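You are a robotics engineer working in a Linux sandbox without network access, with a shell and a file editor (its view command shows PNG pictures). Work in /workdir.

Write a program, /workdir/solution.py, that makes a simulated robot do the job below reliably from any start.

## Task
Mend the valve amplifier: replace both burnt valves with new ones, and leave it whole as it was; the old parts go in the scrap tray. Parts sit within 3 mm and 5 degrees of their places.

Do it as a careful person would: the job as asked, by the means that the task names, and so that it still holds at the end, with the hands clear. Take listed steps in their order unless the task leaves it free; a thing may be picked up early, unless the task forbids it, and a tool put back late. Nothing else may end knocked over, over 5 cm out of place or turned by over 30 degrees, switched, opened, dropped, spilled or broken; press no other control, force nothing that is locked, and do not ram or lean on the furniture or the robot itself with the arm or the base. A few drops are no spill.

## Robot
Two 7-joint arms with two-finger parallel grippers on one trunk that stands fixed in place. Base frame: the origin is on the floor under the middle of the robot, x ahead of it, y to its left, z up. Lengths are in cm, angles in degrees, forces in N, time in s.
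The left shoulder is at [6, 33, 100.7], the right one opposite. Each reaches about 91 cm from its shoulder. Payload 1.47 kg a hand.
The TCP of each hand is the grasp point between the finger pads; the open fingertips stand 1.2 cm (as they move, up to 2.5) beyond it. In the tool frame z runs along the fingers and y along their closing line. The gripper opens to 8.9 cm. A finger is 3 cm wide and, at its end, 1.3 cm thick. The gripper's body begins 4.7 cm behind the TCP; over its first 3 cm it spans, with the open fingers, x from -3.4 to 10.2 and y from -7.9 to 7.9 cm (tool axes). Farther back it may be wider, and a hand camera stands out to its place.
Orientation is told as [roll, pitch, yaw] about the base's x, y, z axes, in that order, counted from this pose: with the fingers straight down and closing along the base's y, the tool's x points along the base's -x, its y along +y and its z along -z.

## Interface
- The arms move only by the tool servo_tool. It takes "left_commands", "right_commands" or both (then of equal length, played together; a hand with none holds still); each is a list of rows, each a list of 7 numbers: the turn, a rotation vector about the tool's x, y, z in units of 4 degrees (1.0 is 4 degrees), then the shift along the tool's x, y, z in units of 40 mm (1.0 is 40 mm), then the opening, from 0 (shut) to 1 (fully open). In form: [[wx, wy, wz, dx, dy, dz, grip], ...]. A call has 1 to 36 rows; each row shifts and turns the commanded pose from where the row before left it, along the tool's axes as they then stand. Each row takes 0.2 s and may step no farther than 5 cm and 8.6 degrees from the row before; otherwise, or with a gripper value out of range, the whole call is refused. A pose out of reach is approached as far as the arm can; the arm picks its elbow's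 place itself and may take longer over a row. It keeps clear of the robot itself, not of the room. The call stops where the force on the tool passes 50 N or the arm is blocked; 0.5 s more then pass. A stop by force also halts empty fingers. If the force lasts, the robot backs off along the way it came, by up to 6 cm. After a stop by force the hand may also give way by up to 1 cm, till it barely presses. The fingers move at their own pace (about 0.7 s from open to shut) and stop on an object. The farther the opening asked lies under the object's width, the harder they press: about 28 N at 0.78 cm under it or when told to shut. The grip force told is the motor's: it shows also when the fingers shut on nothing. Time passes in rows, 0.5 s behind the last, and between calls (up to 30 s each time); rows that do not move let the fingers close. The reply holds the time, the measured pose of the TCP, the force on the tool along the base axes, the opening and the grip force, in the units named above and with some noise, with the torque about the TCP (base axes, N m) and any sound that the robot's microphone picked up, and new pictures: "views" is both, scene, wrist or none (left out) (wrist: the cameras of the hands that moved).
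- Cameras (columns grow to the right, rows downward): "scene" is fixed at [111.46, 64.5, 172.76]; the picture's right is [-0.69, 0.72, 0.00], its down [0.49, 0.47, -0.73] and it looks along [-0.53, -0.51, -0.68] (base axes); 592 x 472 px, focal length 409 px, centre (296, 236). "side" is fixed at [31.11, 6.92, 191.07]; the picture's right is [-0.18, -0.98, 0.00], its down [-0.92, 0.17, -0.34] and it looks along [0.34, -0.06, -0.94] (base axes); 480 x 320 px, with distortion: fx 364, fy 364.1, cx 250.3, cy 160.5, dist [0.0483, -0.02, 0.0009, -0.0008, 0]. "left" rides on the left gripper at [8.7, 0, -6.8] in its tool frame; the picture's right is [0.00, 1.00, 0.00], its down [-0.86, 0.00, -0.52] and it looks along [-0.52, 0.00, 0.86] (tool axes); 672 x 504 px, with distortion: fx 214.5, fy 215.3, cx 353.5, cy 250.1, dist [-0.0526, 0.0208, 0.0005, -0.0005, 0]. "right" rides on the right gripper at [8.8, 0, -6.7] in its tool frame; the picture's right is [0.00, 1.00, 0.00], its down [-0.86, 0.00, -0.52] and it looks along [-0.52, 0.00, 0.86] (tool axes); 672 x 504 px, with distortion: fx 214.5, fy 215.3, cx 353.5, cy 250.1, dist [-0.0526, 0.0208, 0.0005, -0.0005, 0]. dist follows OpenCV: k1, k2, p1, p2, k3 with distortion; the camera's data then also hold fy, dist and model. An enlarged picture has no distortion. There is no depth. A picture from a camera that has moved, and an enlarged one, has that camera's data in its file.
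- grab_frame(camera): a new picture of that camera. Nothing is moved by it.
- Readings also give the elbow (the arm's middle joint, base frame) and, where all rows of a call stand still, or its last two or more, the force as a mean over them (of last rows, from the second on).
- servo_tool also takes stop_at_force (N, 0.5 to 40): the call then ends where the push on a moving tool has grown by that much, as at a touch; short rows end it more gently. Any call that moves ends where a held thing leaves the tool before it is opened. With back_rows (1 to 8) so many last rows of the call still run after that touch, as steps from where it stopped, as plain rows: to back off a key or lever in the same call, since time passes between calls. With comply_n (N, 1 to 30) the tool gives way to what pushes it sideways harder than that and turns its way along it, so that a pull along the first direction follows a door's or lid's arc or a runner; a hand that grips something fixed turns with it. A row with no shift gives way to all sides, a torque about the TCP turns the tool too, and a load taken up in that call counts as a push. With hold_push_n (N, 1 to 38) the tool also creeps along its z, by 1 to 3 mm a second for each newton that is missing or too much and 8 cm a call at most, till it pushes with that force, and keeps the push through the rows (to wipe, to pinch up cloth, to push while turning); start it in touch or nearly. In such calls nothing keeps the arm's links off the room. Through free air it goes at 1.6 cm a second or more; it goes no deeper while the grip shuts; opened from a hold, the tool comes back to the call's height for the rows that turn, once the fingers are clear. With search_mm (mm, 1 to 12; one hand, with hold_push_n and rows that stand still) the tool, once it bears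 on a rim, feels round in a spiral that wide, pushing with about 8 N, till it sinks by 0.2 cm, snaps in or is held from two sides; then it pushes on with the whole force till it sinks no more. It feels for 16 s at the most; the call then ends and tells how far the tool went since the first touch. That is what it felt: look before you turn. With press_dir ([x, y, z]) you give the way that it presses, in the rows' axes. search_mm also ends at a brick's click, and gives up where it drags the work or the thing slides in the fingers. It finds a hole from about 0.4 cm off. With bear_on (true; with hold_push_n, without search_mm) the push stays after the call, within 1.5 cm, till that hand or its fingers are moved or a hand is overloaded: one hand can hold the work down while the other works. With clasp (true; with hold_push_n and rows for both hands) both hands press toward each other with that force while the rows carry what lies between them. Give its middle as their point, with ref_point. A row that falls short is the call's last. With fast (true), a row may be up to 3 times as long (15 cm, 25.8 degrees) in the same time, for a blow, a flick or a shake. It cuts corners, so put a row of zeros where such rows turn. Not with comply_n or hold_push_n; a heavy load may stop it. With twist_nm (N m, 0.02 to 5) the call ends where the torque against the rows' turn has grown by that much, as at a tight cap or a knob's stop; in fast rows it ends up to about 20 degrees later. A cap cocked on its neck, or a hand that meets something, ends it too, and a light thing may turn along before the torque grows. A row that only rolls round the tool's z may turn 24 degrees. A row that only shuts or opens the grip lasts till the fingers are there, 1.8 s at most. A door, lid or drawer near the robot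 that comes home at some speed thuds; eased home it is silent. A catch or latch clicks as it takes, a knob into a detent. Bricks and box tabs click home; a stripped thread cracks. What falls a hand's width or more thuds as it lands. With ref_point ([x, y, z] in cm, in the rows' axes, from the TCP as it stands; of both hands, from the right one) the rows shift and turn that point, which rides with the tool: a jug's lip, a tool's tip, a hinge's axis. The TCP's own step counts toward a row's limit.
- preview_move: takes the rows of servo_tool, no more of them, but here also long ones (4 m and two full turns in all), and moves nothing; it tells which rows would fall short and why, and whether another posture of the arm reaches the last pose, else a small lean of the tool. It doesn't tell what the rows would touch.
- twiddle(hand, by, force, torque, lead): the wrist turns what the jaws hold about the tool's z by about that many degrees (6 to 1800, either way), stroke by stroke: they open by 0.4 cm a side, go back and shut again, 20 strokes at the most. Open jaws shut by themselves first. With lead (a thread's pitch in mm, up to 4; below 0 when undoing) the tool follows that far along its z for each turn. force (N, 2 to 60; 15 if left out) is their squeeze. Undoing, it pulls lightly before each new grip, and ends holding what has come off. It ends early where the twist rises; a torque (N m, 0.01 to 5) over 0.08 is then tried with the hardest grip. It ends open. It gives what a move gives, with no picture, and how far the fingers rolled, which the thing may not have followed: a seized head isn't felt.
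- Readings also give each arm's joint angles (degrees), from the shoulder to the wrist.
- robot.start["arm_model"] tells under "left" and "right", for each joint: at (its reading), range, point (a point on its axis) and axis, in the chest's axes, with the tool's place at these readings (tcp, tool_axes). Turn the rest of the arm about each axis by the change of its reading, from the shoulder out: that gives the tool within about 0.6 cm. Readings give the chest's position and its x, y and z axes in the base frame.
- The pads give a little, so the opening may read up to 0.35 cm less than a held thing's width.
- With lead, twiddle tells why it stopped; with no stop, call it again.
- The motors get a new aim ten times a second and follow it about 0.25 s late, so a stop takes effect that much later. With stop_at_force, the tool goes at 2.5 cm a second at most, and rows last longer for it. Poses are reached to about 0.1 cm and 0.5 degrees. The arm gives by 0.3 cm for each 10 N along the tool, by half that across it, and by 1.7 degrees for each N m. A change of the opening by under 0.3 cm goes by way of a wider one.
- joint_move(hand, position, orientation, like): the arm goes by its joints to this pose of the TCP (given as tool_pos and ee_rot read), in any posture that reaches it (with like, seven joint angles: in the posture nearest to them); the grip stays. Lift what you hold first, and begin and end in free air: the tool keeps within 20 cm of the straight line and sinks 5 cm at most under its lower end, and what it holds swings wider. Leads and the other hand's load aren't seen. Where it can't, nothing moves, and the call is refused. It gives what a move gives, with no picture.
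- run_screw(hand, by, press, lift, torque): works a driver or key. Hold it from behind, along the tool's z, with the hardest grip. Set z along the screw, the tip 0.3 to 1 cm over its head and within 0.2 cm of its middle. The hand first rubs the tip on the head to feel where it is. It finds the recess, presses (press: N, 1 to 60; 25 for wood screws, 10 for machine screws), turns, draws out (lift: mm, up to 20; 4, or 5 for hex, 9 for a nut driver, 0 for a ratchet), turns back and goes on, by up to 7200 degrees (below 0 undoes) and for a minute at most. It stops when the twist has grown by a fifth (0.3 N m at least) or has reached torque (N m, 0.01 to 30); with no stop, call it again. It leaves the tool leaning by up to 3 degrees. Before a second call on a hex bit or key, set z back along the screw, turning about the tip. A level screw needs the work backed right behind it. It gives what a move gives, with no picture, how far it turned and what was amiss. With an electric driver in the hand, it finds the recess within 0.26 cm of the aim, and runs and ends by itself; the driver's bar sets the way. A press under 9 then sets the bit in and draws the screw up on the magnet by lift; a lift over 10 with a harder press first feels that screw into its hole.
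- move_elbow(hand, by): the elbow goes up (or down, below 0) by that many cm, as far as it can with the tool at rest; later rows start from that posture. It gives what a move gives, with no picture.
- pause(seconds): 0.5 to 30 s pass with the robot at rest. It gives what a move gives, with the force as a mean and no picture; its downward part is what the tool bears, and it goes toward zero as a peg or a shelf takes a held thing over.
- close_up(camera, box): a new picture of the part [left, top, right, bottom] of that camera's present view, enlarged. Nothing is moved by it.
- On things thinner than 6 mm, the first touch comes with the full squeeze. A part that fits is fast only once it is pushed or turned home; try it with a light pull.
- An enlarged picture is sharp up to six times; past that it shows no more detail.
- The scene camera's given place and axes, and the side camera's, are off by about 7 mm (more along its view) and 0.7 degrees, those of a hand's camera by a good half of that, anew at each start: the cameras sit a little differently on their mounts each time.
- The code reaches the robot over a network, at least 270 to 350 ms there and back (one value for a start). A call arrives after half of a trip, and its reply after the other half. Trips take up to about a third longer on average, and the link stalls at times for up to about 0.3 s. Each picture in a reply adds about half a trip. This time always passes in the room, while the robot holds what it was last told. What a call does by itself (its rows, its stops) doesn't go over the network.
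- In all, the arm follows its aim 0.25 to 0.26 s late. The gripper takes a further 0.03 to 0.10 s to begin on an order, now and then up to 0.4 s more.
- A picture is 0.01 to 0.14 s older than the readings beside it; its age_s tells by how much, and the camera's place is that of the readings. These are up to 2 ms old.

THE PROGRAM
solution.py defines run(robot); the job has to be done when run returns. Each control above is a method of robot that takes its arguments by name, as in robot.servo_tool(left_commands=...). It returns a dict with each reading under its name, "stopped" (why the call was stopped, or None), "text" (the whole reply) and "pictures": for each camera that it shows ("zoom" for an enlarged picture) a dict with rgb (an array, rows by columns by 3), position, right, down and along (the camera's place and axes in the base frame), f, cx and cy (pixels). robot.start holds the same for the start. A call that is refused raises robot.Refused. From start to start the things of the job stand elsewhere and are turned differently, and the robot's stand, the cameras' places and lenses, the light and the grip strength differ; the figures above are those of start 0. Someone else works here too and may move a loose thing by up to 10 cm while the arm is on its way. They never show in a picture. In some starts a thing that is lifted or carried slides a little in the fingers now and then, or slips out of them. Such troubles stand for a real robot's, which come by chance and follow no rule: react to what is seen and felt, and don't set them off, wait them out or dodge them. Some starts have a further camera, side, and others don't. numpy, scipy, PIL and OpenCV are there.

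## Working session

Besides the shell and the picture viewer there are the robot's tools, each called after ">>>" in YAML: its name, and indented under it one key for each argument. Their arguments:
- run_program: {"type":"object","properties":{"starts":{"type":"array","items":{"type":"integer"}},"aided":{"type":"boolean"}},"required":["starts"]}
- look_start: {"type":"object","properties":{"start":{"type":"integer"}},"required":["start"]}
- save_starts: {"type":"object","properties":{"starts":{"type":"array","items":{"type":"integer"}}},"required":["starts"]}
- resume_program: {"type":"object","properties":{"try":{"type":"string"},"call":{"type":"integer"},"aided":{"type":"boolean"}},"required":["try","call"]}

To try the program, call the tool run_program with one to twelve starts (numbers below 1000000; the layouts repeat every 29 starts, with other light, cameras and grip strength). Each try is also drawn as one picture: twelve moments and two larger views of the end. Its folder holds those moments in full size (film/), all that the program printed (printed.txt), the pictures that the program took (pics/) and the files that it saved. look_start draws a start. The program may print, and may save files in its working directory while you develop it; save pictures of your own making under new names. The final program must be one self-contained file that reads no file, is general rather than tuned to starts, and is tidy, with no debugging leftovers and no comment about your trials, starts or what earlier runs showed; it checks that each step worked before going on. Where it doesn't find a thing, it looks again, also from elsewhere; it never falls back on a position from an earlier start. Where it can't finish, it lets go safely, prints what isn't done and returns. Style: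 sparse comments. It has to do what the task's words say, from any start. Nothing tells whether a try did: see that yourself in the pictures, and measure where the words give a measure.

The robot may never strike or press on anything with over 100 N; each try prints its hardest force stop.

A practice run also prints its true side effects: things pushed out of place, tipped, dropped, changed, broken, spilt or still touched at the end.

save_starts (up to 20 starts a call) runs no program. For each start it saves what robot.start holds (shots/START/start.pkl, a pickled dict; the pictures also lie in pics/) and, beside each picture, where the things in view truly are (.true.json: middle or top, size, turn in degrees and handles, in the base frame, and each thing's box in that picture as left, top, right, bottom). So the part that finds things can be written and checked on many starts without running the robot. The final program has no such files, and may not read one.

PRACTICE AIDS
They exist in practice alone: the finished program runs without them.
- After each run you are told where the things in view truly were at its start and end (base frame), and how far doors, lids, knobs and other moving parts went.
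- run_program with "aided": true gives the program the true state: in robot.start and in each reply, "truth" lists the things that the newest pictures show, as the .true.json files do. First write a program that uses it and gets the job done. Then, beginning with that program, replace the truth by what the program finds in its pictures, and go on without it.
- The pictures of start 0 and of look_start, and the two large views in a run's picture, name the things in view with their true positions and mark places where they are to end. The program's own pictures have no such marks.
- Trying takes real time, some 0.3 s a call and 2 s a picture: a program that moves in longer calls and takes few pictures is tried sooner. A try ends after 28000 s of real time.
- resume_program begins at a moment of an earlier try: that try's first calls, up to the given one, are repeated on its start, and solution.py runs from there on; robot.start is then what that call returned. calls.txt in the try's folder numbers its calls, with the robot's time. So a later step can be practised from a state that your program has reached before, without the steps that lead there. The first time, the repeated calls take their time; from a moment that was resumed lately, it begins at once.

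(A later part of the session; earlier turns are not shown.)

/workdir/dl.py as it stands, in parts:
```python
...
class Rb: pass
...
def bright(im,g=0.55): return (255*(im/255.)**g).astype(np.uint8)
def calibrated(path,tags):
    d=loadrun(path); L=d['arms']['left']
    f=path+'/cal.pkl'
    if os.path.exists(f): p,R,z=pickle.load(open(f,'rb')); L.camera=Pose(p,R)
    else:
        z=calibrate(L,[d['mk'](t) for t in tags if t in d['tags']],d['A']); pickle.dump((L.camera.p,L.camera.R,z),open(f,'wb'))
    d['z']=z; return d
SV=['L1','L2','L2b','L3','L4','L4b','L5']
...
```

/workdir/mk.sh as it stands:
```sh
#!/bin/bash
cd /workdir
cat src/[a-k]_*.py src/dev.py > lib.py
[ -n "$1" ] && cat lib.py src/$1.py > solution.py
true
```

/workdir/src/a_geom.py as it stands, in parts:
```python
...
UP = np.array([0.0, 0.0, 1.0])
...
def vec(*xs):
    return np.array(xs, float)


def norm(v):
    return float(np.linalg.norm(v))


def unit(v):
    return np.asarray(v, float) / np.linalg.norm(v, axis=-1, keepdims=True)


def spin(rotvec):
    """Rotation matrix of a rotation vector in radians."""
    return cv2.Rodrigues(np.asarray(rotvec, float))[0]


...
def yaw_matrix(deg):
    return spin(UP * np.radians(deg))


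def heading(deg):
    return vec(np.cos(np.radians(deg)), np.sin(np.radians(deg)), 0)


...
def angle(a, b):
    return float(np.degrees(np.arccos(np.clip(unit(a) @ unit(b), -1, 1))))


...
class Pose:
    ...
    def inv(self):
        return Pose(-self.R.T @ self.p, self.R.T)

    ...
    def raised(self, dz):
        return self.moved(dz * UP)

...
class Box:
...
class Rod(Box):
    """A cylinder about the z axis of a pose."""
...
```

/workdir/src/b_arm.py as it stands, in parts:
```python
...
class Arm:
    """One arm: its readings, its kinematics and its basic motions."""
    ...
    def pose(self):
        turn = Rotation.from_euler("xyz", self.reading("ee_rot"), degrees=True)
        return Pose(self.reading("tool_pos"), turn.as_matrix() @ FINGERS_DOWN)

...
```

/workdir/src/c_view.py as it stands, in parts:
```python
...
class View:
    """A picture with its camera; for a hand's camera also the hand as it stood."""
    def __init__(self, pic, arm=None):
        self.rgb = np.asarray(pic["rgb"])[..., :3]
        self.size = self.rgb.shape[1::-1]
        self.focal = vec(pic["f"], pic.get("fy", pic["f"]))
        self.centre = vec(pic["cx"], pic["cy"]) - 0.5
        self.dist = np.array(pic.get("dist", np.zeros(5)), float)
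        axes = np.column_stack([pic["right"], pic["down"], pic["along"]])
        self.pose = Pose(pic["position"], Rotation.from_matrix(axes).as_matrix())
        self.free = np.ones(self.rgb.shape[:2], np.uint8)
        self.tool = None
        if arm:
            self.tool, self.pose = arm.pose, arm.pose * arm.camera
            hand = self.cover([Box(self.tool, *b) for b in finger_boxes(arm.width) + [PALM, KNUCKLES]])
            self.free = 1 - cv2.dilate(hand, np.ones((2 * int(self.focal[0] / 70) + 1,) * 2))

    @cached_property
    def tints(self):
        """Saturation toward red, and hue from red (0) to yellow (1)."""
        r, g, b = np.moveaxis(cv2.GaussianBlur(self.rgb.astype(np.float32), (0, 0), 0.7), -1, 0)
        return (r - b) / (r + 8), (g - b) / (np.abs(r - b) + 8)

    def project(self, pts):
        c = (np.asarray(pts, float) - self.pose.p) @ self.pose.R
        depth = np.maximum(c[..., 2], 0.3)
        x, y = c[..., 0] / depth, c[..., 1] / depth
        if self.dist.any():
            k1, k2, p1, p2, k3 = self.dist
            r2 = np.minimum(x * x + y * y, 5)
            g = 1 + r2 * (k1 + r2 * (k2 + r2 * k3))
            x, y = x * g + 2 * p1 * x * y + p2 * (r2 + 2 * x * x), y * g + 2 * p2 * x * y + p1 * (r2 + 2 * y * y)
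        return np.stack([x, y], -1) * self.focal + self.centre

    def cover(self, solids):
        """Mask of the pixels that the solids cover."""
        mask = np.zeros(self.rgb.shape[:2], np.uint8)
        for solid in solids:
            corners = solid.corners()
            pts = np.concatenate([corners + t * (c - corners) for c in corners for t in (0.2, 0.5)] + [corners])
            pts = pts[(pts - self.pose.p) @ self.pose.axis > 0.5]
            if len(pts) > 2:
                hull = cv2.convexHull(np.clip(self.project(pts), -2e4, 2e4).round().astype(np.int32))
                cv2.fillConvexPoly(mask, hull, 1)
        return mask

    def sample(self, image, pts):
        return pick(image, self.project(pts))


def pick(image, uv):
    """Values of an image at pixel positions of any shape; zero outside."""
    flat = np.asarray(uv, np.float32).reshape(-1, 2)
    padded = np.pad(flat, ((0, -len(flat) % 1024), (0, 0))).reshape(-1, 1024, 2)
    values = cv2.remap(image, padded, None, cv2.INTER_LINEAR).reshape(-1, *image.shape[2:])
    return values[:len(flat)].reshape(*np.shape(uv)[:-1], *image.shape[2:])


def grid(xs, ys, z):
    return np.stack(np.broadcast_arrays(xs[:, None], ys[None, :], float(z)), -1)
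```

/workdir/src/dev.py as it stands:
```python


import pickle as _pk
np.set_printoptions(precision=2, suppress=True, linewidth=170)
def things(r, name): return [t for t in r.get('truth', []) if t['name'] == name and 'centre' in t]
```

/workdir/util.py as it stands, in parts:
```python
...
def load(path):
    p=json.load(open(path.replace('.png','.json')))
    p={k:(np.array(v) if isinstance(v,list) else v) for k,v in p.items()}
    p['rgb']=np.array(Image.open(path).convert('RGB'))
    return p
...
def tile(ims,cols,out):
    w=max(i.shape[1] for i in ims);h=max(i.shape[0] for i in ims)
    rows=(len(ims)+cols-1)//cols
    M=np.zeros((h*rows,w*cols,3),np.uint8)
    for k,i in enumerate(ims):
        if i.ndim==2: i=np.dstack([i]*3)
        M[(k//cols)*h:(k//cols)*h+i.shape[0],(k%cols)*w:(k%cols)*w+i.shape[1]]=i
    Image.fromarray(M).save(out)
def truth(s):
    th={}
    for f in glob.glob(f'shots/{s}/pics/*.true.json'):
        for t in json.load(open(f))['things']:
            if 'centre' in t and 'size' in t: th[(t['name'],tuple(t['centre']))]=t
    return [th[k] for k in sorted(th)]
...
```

View /workdir/v/m1.png

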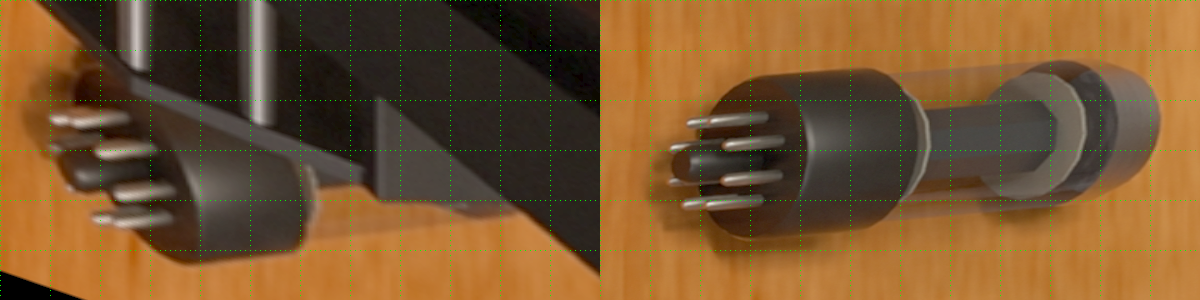

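```bash
cd /workdir && python3 - <<'E'
s=open('/workdir/src/c_view.py').read()
s=s.replace("        self.tool = None\n","        self.tool, self.fields = None, {}\n")
s=s.replace('''    def sample(self, image, pts):
        return pick(image, self.project(pts))
''','''    def sample(self, image, pts):
        return pick(image, self.project(pts))

    def hide(self, solids):
        self.free, self.fields = self.free * (1 - self.cover(solids)), {}

    def edges(self, blur):
        """Edge directions (as doubled angles, of length up to 1), spread over blur pixels; and the map's scale."""
        octave = max(0, round(2 * np.log2(blur)))
        if octave not in self.fields:
            size = tuple(int(n / max(1, 2 ** (octave / 2 - 1))) for n in self.size)
            scale = vec(*size) / self.size
            image = cv2.resize(np.sqrt(self.rgb + np.float32(4)), size, interpolation=cv2.INTER_AREA)
            image = cv2.GaussianBlur(image, (0, 0), 0.8)
            slope = cv2.Sobel(image, -1, 1, 0, scale=1 / 8) + 1j * cv2.Sobel(image, -1, 0, 1, scale=1 / 8)
            doubled = (slope ** 2).sum(-1)
            power, across = np.abs(doubled) + 1e-6, np.exp(0.5j * np.angle(doubled))
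            level, here = np.log(power), np.moveaxis(np.indices(size[::-1])[::-1], 0, -1)
            ahead, behind = (pick(level, here + k * np.dstack([across.real, across.imag])) for k in (1, -1))
            ridge = np.clip(1 - np.abs(ahead - behind) / np.maximum(4 * level - 2 * ahead - 2 * behind, 1e-6), 0, 1)
            field = doubled * ridge / (power + 0.1) * cv2.resize(self.free, size, interpolation=cv2.INTER_NEAREST)
            sigma = 2 ** (octave / 2) * scale[0]
            field = cv2.GaussianBlur(np.dstack([field.real, field.imag]).astype(np.float32), (0, 0), sigma) * sigma * 2.7
            self.fields[octave] = field / (1 + (field ** 2).sum(-1, keepdims=True) ** 2) ** 0.25, scale
        return self.fields[octave]

    def response(self, dashes, blur):
        """How well short line pieces lie on edges, from -1 to 1 each; blur is in cm."""
        depth = np.median((dashes[..., 0, :] - self.pose.p) @ self.pose.axis)
        field, scale = self.edges(blur * self.focal[0] / max(depth, 5))
        uv = self.project(dashes)
        dx, dy = np.moveaxis(uv[..., 1, :] - uv[..., 0, :], -1, 0)
        found = pick(field, (uv[..., 0, :] + 0.5) * scale - 0.5)
        return (found[..., 0] * (dy * dy - dx * dx) - found[..., 1] * 2 * dx * dy) / (dx * dx + dy * dy + 1e-12)
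''')
open('/workdir/src/c_view.py','w').write(s)
E
cat > src/e_fit.py <<'E'


# ---------------------------------------------------------------- fitting outlines

def line(a, b, step=0.6):
    """A straight edge as short dashes."""
    a, b = vec(*a), vec(*b)
    n = max(2, round(norm(b - a) / step))
    pts = a + np.outer((np.arange(n) + 0.5) / n, b - a)
    return np.stack([pts, pts + 0.1 * unit(b - a)], 1)


def rectangle(x0, x1, y0, y1, z, step=0.6, trim=0.0):
    return np.concatenate([line((x, y0 + trim, z), (x, y1 - trim, z), step) for x in (x0, x1)]
                          + [line((x0 + trim, y, z), (x1 - trim, y, z), step) for y in (y0, y1)])


def arc(radius, z, n=24, middle=0.0, half=np.pi):
    a = middle + half * ((2 * np.arange(n)[:, None] + 1) / n - 1) + vec(-0.0, 0.04)
    return np.stack([radius * np.cos(a), radius * np.sin(a), np.full_like(a, z)], -1)


def mirrored(*parts):
    """The parts with their mirror images in x and y."""
    dashes = np.concatenate(parts)
    return np.concatenate([dashes * vec(sx, sy, 1) for sx in (1, -1) for sy in (1, -1)])


def dashes_of(outline, pose, view):
    return outline(pose.inv()(view.pose.p)) if callable(outline) else outline


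def quality(views, outline, pose, blur=0.08):
    """The share of an outline's visible part that lies on edges; it drops where little is visible."""
    dashes = [pose(dashes_of(outline, pose, v)) for v in views]
    hits = sum(v.response(d, blur).sum() for v, d in zip(views, dashes))
    seen = sum(int(v.sample(v.free, d[:, 0]).sum()) for v, d in zip(views, dashes))
    return float(hits / max(seen, 0.4 * sum(map(len, dashes))))


def fit(views, outline, pose, spread, fine=0.04):
    """The pose at which an outline best lies on the views' edges, and its quality.

    spread bounds the search: shifts along and turns about the pose's own axes."""
    rng = np.random.default_rng(0)
    size = np.linalg.norm(dashes_of(outline, pose, views[0])[:, 0].std(0))
    units = vec(1, 1, 1, *[1 / size] * 3)
    span = np.r_[spread[:3], np.radians(spread[3:])] / units
    blur = float(np.clip(span.max() / 5, 2 * fine, 0.9))
    x = rng.uniform(-1, 1, (int(np.clip(np.prod(np.maximum(2.5 * span / blur, 1)), 300, 12000)), 6)) * span
    x[0], best = 0, pose
    for blur in np.r_[np.geomspace(blur, fine, int(2.5 * np.log2(blur / fine)) + 3), fine, fine]:
        moves, score = x * units, -0.01 * ((x / np.maximum(span, 1e-6)) ** 2).sum(1)
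        turns = (Rotation.from_matrix(pose.R) * Rotation.from_rotvec(moves[:, 3:])).as_matrix()
        places = pose(moves[:, :3])
        for view in views:
            dashes = dashes_of(outline, best, view)
            for k in range(0, len(x), 1000):
                placed = dashes.reshape(-1, 3) @ turns[k:k + 1000].transpose(0, 2, 1) + places[k:k + 1000, None]
                score[k:k + 1000] += view.response(placed.reshape(-1, *dashes.shape), blur).mean(1) / len(views)
        order = np.argsort(-score)[:30]
        best, kept = Pose(places[order[0]], turns[order[0]]), x[order]
        a, b, c = kept[rng.integers(30, size=(3, 300))]
        x = a + 0.5 * (b - c) * (rng.random((300, 1)) < 0.5) + 0.8 * blur * rng.normal(size=(300, 6)) * rng.random((300, 1))
        x = np.clip(np.vstack([kept, x]), -span, span)
    return best, quality(views, outline, best, 2 * fine)
E
./mk.sh
cat >> dl.py <<'E'
def show(view,dashes,scale=1,img=None,col=(0,255,0),g=0.7):
    im=cv2.resize(bright(view.rgb,g),None,fx=scale,fy=scale,interpolation=cv2.INTER_CUBIC) if img is None else img
    for p in (view.project(dashes[:,0])+0.5)*scale-0.5:
        if np.abs(p).max()<5000: cv2.circle(im,tuple(np.round(p*16).astype(int)),20,col,-1,cv2.LINE_AA,4)
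    return im
E
cat > t12.py <<'E'
from dl import *
from scipy.optimize import minimize
np.set_printoptions(precision=3)
d=calibrated('runs/012_start7',SV); A=d['A']
vs=[d['mk'](t) for t in ['A1z','A3z','A4z']]
t=time.time()
for v in [vs[:1],vs[1:2],vs[2:],vs]:
    P,q=fit(v,rectangle(-7.5,7.5,-13.5,13.5,5.45),Pose(A+[1,1,0]),(3,3,0,0,0,8)); print(P.p-A,P.yaw,q,time.time()-t); t=time.time()
def dims(vs,f,x0,P,name,blurs=(0.2,0.1,0.05,0.03)):
    x=np.array(x0,float)
    for b in blurs:
        x=minimize(lambda x:-np.mean([v.response(P(f(x,P.inv()(v.pose.p))),b).mean() for v in vs]),x,method='Nelder-Mead',options=dict(initial_simplex=np.vstack([x,x+b*np.eye(len(x))]),xatol=1e-3,fatol=1e-4,maxfev=1500)).x
    print(name,x,[round(float(v.response(P(f(x,P.inv()(v.pose.p))),0.06).mean()),2) for v in vs]); return x
if __name__=='__main__':
    dims(vs,lambda x,e:rectangle(*x),[-7.5,7.5,-13.5,13.5,5.45],Pose(A),'chassis')
    dims(vs,lambda x,e:rectangle(*x,step=.3),[3.6,5.75,2.75,10.2,11.6],Pose(A),'T1')
    dims(vs,lambda x,e:rectangle(*x,step=.3),[3.5,5.8,-9.1,-2.9,10.4],Pose(A),'T2')
    dims(vs,lambda x,e:arc(x[0],x[1])+[x[2],x[3],0],[1.35,12.9,-3.2,-2],Pose(A),'burnt rim')
    dims(vs,lambda x,e:arc(x[0],x[1])+[x[2],x[3],0],[1.35,12.9,-3.2,-7.5],Pose(A),'burnt rim')
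    ks=[d['mk'](t) for t in ['K1z','K3z','K4z','C4']]; C=Pose([40.85,56.1,75])
    x=dims(ks,lambda x,e:rectangle(*x),[-1.55,1.55,-10.75,10.75,9.2],C,'roof',(0.1,0.05,0.03))
    C=Pose(C([(x[0]+x[1])/2,(x[2]+x[3])/2,0])); print(C.p)
    dims(ks,lambda x,e:mirrored(line((x[0],10.72,9.2),(x[1],10.72,x[2]),0.2)),[1.55,3.3,7.1],C,'shoulder',(0.1,0.05,0.03))
    dims(ks,lambda x,e:rectangle(-x[0],x[0],-x[1],x[1],x[2],0.3,0.3),[0.7,3.5,11.2],C,'handle',(0.1,0.05,0.03))
    ims=[]
    for v in ks[:3]:
        for y in (10.72,):
            xs=np.arange(-4,4,0.02); zs=np.arange(12,-0.5,-0.02); X,Z=np.meshgrid(xs,zs)
            im=bright(v.sample(v.rgb,C(np.stack([X,0*X+y-0.3,Z],-1))),0.6)
            im[::50,::5]=(0,255,0); im[::5,::50]=(0,255,0); ims.append(im)
    util.tile(ims,3,'v/m1.png')
E
python3 t12.py
```

```text
[-0.024 -0.006  0.   ] 0.21594957549603866 0.740342508410558 0.5887384414672852
[-0.047  0.024  0.   ] -0.03782778260271686 0.6045377578170574 0.5406217575073242
[-0.035  0.162  0.   ] -0.057665132517069846 0.5440554555358426 0.5642039775848389
[-0.035  0.005  0.   ] 0.04633261964454894 0.6176356466431692 0.6347513198852539
chassis [ -7.512   7.469 -13.484  13.522   5.561] [0.66, 0.43, 0.5]
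T1 [ 3.626  5.785  2.691 10.315 11.571] [0.73, 0.21, 0.63]
T2 [ 3.606  5.727 -9.051 -2.902 10.477] [0.67, 0.62, 0.2]
burnt rim [ 1.257 13.089 -3.197 -2.007] [0.66, 0.75, 0.76]
burnt rim [ 1.249 13.113 -3.198 -7.486] [0.66, 0.76, 0.76]
roof [ -1.605   1.587 -10.783  10.817   9.28 ] [0.73, 0.64, 0.56, 0.64]
[40.841 56.117 75.   ]
shoulder [1.598 2.95  7.708] [0.55, 0.3, 0.52, 0.74]
handle [ 0.506  3.4   11.518] [0.86, 0.63, 0.82, 0.75]
```

View /workdir/v/m1.png

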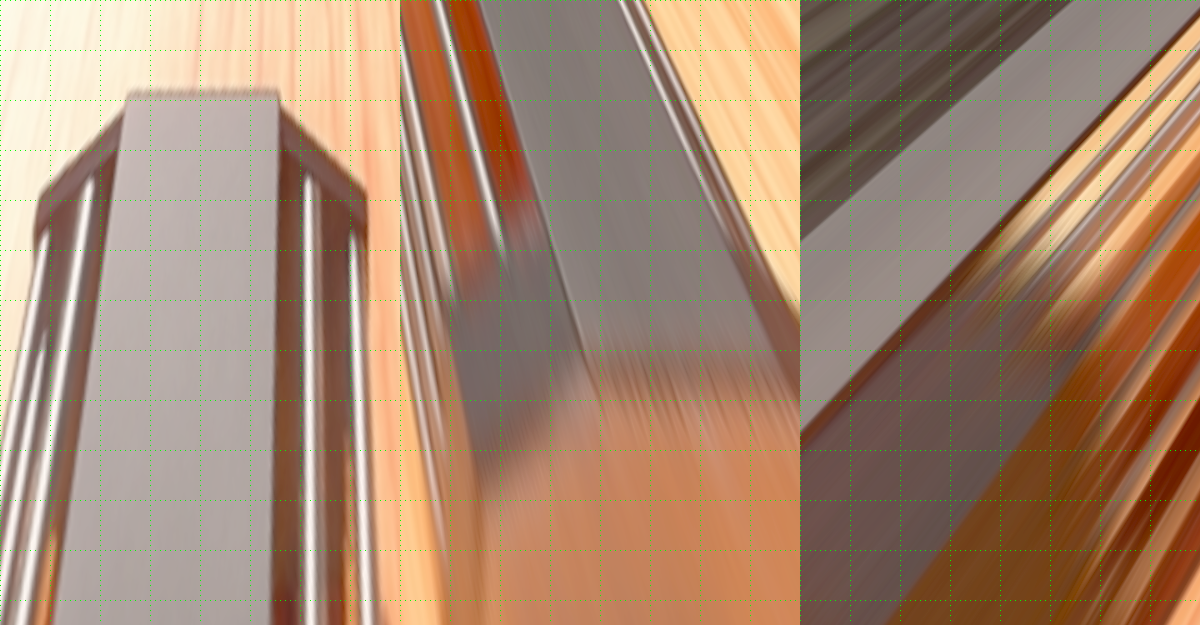

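```bash
cd /workdir && cat > t13.py <<'E'
from dl import *
from scipy.optimize import minimize
np.set_printoptions(precision=3)
exec(open('t12.py').read().split('def dims')[1].split("if __name__")[0].join(['def dims','']))
M=Pose([-0.1,0.14,0.4],spin(np.radians([-0.14,-0.1,0.37])))
def V(f):
    v=View(util.load(f)); v.pose=v.pose*M; return v
vs=[V(f'runs/007_start0/pics/{n}_zoom.png') for n in ('096','100')]
x=dims(vs,lambda x,e:arc(x[0],x[1],40)+[x[2],x[3],0],[1.25,8.65,0,0],Pose([62.2,29.2,75]),'rim',(0.1,0.05,0.03,0.015))
P=Pose([62.2+x[2],29.2+x[3],75])
def near(r,z,e,half=1.1): return arc(r,z,20,np.arctan2(e[1],e[0]),half)
for n,x0 in (('cap',[1.45,7.4]),('ring in',[1.45,3.7]),('ring out',[1.6,3.7]),('bottom',[1.6,1.4])):
    dims(vs,lambda x,e:near(x[0],x[1],e),x0,P,n,(0.03,0.02,0.01))
s=[V('runs/007_start0/pics/108_zoom.png')]
x=dims(s,lambda x,e:arc(x[0],5.75,40)+[x[1],x[2],0],[1.8,0,0],Pose([56.6,-9.5,75]),'socket',(0.1,0.05,0.03,0.015))
for r in (1.02,0.71,0.42): dims(s,lambda y,e:arc(y[0],5.7,40)+[x[1],x[2],0],[r],Pose([56.6,-9.5,75]),'socket',(0.03,0.015))
def valve_outline(eye):
    toward=np.arctan2(eye[1],eye[0]); far=np.hypot(eye[0],eye[1])
    def sides(r,z0,z1,n):
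        h=np.arccos(min(r/far,1))
        return [line((r*np.cos(a),r*np.sin(a),z0),(r*np.cos(a),r*np.sin(a),z1),(z1-z0)/n) for a in (toward-h,toward+h)]
    return np.concatenate([arc(1.25,4.15),near(1.45,2.9,eye),near(1.6,-0.8,eye),near(1.6,-3.1,eye)]+sides(1.6,-3.1,-0.8,6)+sides(1.45,-0.8,3.5,8))
v=V('runs/004_start0/pics/006_zoom.png')
L=Pose([65,18,76.55],yaw_matrix(5)@spin([0,np.radians(92),0]))
L,q=fit([v],valve_outline,L,(0,.5,.5,5,0,0)); print(L.p,L.axis,q)
im=show(v,L(valve_outline(L.inv()(v.pose.p))),2); c=(v.project(L.p)*2).astype(int)
P=P.raised(4.5)
util.tile([im[max(0,c[1]-330):c[1]+330,max(0,c[0]-330):c[0]+330]]+[show(v,P(valve_outline(P.inv()(v.pose.p)))) for v in vs],3,'v/m1.png')
E
python3 t13.py
```

```text
rim [ 1.243  8.593  0.101 -0.088] [0.87, 0.8]
cap [1.45 7.55] [0.85, 0.82]
ring in [1.454 3.429] [0.91, 0.92]
ring out [1.616 3.471] [0.9, 0.91]
bottom [1.616 1.384] [0.59, 0.66]
socket [ 1.774  0.086 -0.125] [0.9]
socket [1.017] [0.89]
socket [0.716] [0.89]
socket [0.419] [0.86]
[64.863 18.099 76.554] [ 0.999 -0.    -0.035] 0.334774476714601
```

View /workdir/v/m1.png

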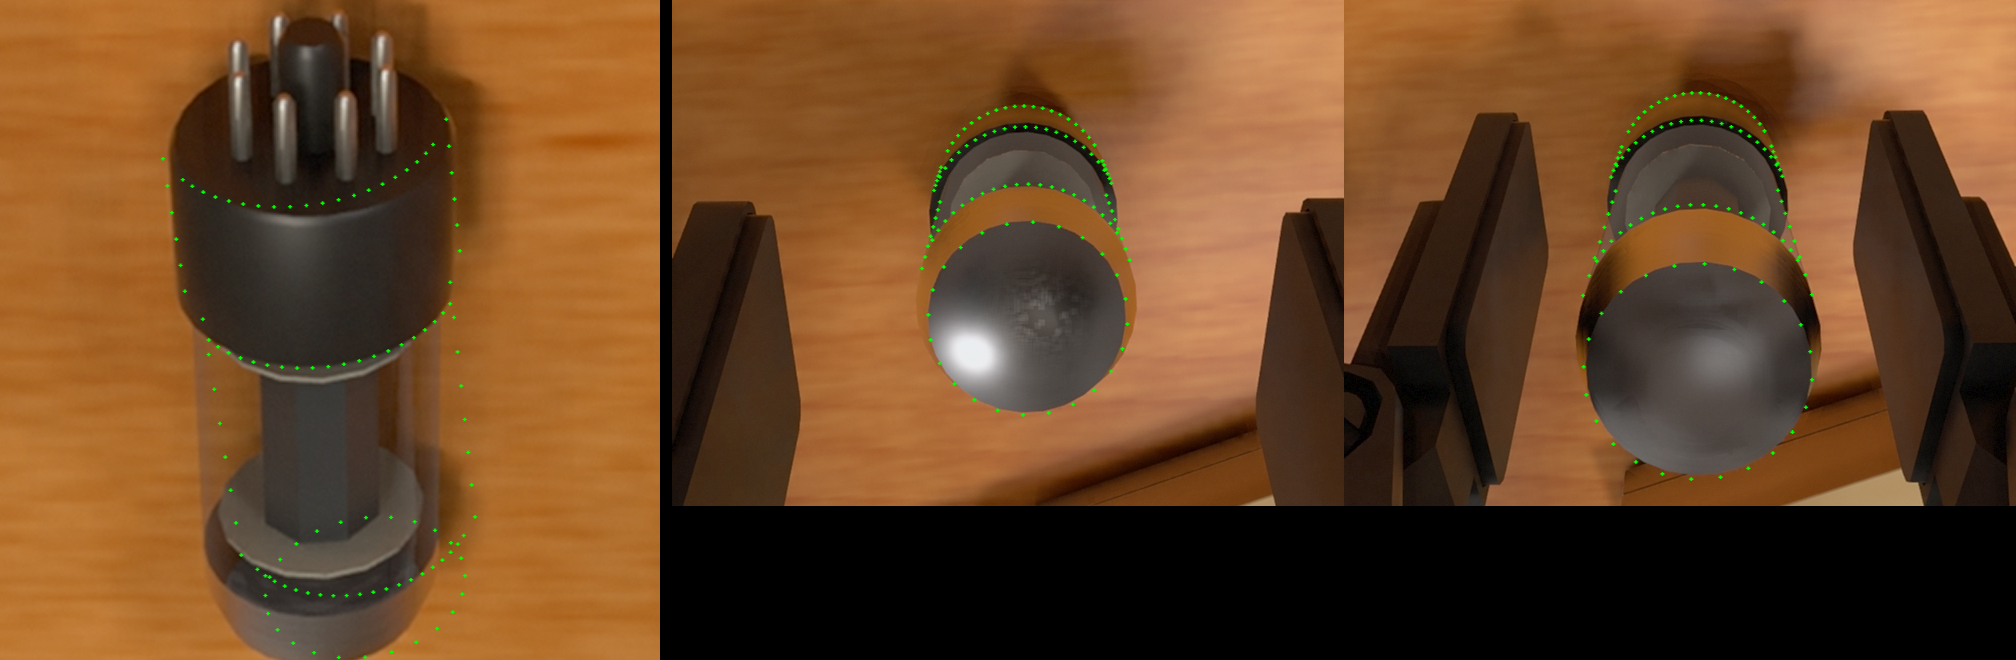

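```bash
cd /workdir && python3 - <<'E'
s=open('/workdir/src/c_view.py').read()
s=s.replace("    def project(self, pts):",'''    @cached_property
    def wood_tint(self):
        sat, hue = self.tints
        likely = (sat > 0.55) & (hue > 0.25) & (hue < 0.55) & (self.rgb[..., 0] > 60)
        if likely.sum() < 500:
            return 0.8, 0.37, 130.0
        chroma = self.rgb[likely, 0].astype(float) - self.rgb[likely, 2]
        return np.median(sat[likely]), np.median(hue[likely]), np.median(chroma)

    @cached_property
    def wood(self):
        """Where the bare desk shows, from 0 to 1."""
        (sat, hue), (sat0, hue0, _) = self.tints, self.wood_tint
        red = cv2.GaussianBlur(self.rgb[..., 0], (0, 0), 0.7)
        around = cv2.morphologyEx(red, cv2.MORPH_CLOSE, np.ones((int(self.focal[0] / 20),) * 2))
        return ((sat > 0.72 * sat0) & (np.abs(hue - hue0) < 0.11) & (red > 0.7 * around)).astype(np.float32)

    @cached_property
    def grey(self):
        """Where something without the desk's warm colour shows, from 0 to 1."""
        chroma = cv2.GaussianBlur(self.rgb[..., 0].astype(np.float32) - self.rgb[..., 2], (0, 0), 0.7)
        return np.clip(1.6 - 3 * chroma / self.wood_tint[2], 0, 1).astype(np.float32)

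    @cached_property
    def red(self):
        sat, hue = self.tints
        return ((sat > 0.45) & (hue < 0.19)).astype(np.float32)

    def project(self, pts):''')
s+='''

def gather(views, name, pts):
    """A colour class at points in each view; NaN where a view doesn't see the point."""
    layers = []
    for view in views:
        uv, ray = view.project(pts), pts - view.pose.p
        seen = (pick(view.free, uv) > 0) & (ray @ view.pose.axis > 5) & (-ray[..., 2] > 0.45 * np.linalg.norm(ray, axis=-1))
        layers.append(np.where(seen, pick(getattr(view, name), uv), np.nan))
    return np.array(layers)


def mean_seen(layers, unseen=0.0):
    count = np.isfinite(layers).sum(0)
    return np.where(count > 0, np.nansum(layers, 0) / np.maximum(count, 1), unseen).astype(np.float32)


def best_block(inside, xs, ys, size, band=3.0):
    """The middle of the block of this size that is best filled and best set off, and how well it is."""
    cell = xs[1] - xs[0]
    inner, outer = (ndimage.uniform_filter(inside, [round((s + 2 * b) / cell) for s in size], mode="nearest")
                    for b in (0, band))
    share = size[0] * size[1] / ((size[0] + 2 * band) * (size[1] + 2 * band))
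    score = inner - (outer - share * inner) / (1 - share)
    i, j = np.unravel_index(score.argmax(), score.shape)
    return vec(xs[i], ys[j], 0), float(score[i, j])
'''
open('/workdir/src/c_view.py','w').write(s)
E
cat > src/f_shapes.py <<'E'


# ---------------------------------------------------------------- the things, in their own axes

CHASSIS_TOP = 5.5
ROW = -3.2
SOCKETS = (-7.5, -2.0)
SMALL_VALVES = (3.4, 8.1)
SEATED = 8.9
TRANSFORMERS = [(2.7, 10.3, 11.5), (-9.05, -2.9, 10.4)]
AMP_OUTLINE = np.concatenate([rectangle(-7.5, 7.5, -13.5, 13.5, CHASSIS_TOP)]
                             + [rectangle(3.62, 5.78, *t) for t in TRANSFORMERS])
SOCKET_OUTLINE = np.concatenate([arc(r, CHASSIS_TOP + 0.22) for r in (1.78, 1.02, 0.72, 0.42)])

ROOF, HANDLE_TOP = 9.22, 11.45
CAGE_OUTLINE = np.concatenate([rectangle(-0.52, 0.52, -3.4, 3.4, HANDLE_TOP, 0.5, 0.2), mirrored(
    line((1.6, 0, ROOF), (1.6, 10.8, ROOF)), line((0, 10.8, ROOF), (1.6, 10.8, ROOF), 0.2),
    line((1.6, 10.78, ROOF), (3.3, 10.78, 7.3), 0.3))])

TRAY_FLOOR = 0.4
TRAY_OUTLINE = rectangle(-7.5, 7.5, -6.75, 6.75, 2.9, trim=1.2)


def valve_outline(eye):
    """The edges of a valve that show from a point; its middle is the origin and its top is up."""
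    toward, far = np.arctan2(eye[1], eye[0]), np.hypot(eye[0], eye[1])

    def ring(radius, z, n):
        return arc(radius, z, n, toward, np.clip(np.arccos(min(radius / far, 1)), 1.0, 1.4))

    def flanks(r0, z0, r1, z1, n):
        ways = [heading(np.degrees(toward + k * np.arccos(min(r0 / far, 1)))) for k in (1, -1)]
        return [line(r0 * w + z0 * UP, r1 * w + z1 * UP, (z1 - z0) / n) for w in ways]

    parts = [ring(1.45, 3.05, 10), ring(1.61, -1.05, 14), ring(1.61, -3.1, 10)]
    parts.append(arc(1.245, 4.1, 28) if eye[2] > 4.1 + 0.3 * far else ring(1.245, 4.1, 10))
    if abs(eye[2]) > 1.8 * far:
        return np.concatenate(parts + [ring(1.45, -1.05, 10)])
    return np.concatenate(parts + flanks(1.61, -3.1, 1.61, -1.05, 7) + flanks(0.72, -0.2, 0.72, 1.6, 5)
                          + flanks(1.45, 2.4, 1.3, 3.9, 4))


def valve_solids(pose):
    return [Rod(pose, 1.6, -3.1, 4.5), Rod(pose, 1.0, -4.5, -3.1)]


def cage_solids(pose):
    return [Box(pose, (-3.4, -10.8, 0), (3.4, 10.8, 7.3)), Box(pose, (-2.5, -10.8, 7.3), (2.5, 10.8, 8.3)),
            Box(pose, (-1.6, -10.8, 8.3), (1.6, 10.8, ROOF)), Box(pose, (-0.75, -3.6, ROOF), (0.75, 3.6, HANDLE_TOP)),
            Box(pose, (-2, -13.2, 0), (2, 13.2, 0.3))]


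def amp_solids(pose):
    return ([Box(pose, (-7.5, -13.5, 0), (7.5, 13.5, CHASSIS_TOP + 0.2)), Box(pose, (-9.3, -7.3, 1.5), (-7.5, 3.2, 3.7))]
            + [Box(pose, (2.2, y0, CHASSIS_TOP), (6.8, y1, top)) for y0, y1, top in TRANSFORMERS]
            + [Rod(pose * Pose((ROW, y, 0)), 1.05, CHASSIS_TOP, 10.9) for y in SMALL_VALVES]
            + [Rod(pose * Pose((ROW, y, 0)), 0.3, CHASSIS_TOP, CHASSIS_TOP + 1.5) for y in (-12.1, 12.1)])


def tray_solids(pose):
    return ([Box(pose, (x - 0.3, -6.75, 0), (x + 0.3, 6.75, 3)) for x in (-7.2, 7.2)]
            + [Box(pose, (-7.5, y - 0.3, 0), (7.5, y + 0.3, 3)) for y in (-6.45, 6.45)])
E
./mk.sh
cat > t14.py <<'E'
from dl import *
ims=[]
for s in range(40):
    rb=Rb(); rb.start=pickle.load(open(f'shots/{s}/start.pkl','rb')); rd=dict(rb.start)
    arms={k:Arm(rb,k,rd) for k in ('left','right')}
    c=[t for t in util.truth(s) if t['name']=='valve cage'][0]['centre']; A=vec(c[0]+3.2,c[1],75)
    vs=[View(p,arms.get(k)) for k,p in rb.start['pictures'].items()]
    xs,ys=np.arange(20,95,.5),np.arange(-55,55,.5)
    G=grid(xs,ys,79)
    w=np.fmax.reduce(gather(vs,'wood',G)); r=mean_seen(gather(vs,'red',grid(xs,ys,77)))
    stuff=1-np.fmax(np.nan_to_num(w),np.minimum(2*r,1))
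    p,q=best_block(stuff,xs,ys,(15,27)); t,q2=best_block(r,xs,ys,(15,13.5))
    print(s,len(vs),(p-A)[:2],round(q,2),(t-A-[-1.8,-24.5,0])[:2],round(q2,2),end=' | ' if s%2==0 else '\n')
    if s<18: ims.append((np.dstack([stuff,stuff*0+r,stuff])*255).astype(np.uint8)[::-1,::-1])
util.tile(ims,6,'v/m1.png')
E
python3 t14.py
```

```text
0 4 [0.2 0.5] 0.72 [-0.5 -0.5] 0.75 | 1 4 [-0.8  0.5] 0.77 [0.5 0.5] 0.76
2 4 [-0.8  0. ] 0.75 [-0.  -0.5] 0.77 | 3 4 [-0.8  0. ] 0.89 [-0.5  0. ] 0.65
4 4 [0.7 0.5] 0.83 [0.5 0. ] 0.85 | 5 4 [-0.8 -0.5] 0.73 [-0.  -0.5] 0.7
6 4 [-0.3  0. ] 0.82 [ 0.5 -0.5] 0.71 | 7 4 [0.2 0.5] 0.89 [-0.  -0.5] 0.6
8 4 [ 1.2 -0.5] 0.68 [ 0.5 -0.5] 0.69 | 9 4 [0.2 0.5] 0.72 [0.5 0. ] 0.84
10 4 [-0.8  0. ] 0.85 [-0.  0.] 0.83 | 11 4 [-0.8  0.5] 0.81 [-0.  0.] 0.84
12 4 [0.7 0. ] 0.82 [-0.  -0.5] 0.78 | 13 4 [0.2 0. ] 0.79 [ 0.  -0.5] 0.8
14 4 [0.7 1. ] 0.71 [-0.5  0.5] 0.68 | 15 4 [1.2 0.5] 0.72 [-0.  0.] 0.79
16 4 [-0.3  0.5] 0.78 [0.5 0. ] 0.65 | 17 4 [0.7 0. ] 0.83 [0.5 0. ] 0.69
18 4 [-1.3  0.5] 0.72 [-0.5  0. ] 0.66 | 19 4 [0.2 0. ] 0.82 [-0.  0.] 0.61
20 4 [ 1.2 -0.5] 0.78 [ 0.5 -0.5] 0.75 | 21 4 [0.2 0. ] 0.83 [ 1.  -0.5] 0.81
22 4 [0.2 0.5] 0.85 [0. 0.] 0.82 | 23 4 [0.7 0.5] 0.89 [0.5 0.5] 0.71
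24 4 [1.2 0.5] 0.83 [0.5 0. ] 0.74 | 25 4 [-0.8 -0.5] 0.77 [-0.  -0.5] 0.58
26 4 [2.2 0.5] 0.66 [-0.  -0.5] 0.79 | 27 4 [-0.8  0.5] 0.77 [ 0.  -0.5] 0.81
28 4 [-0.3 -0.5] 0.7 [ 0.5 -1. ] 0.83 | 29 4 [1.2 0. ] 0.71 [ 0.5 -0.5] 0.73
30 4 [1.2 0. ] 0.74 [-0. -1.] 0.74 | 31 4 [-0.8  0.5] 0.76 [-0.   0.5] 0.81
32 4 [1.2 0.5] 0.85 [-0.   0.5] 0.65 | 33 4 [-0.3  0. ] 0.79 [-0.  0.] 0.83
34 4 [-0.8  0. ] 0.75 [-0.  -0.5] 0.69 | 35 4 [0.7 0.5] 0.89 [-0.  0.] 0.65
36 4 [-0.3  0.5] 0.89 [0.5 0. ] 0.63 | 37 4 [1.2 0. ] 0.78 [-0.  -0.5] 0.71
38 4 [-0.3  0. ] 0.74 [ 0.5 -0.5] 0.74 | 39 4 [2.7 0. ] 0.65 [-0.  -0.5] 0.79
```

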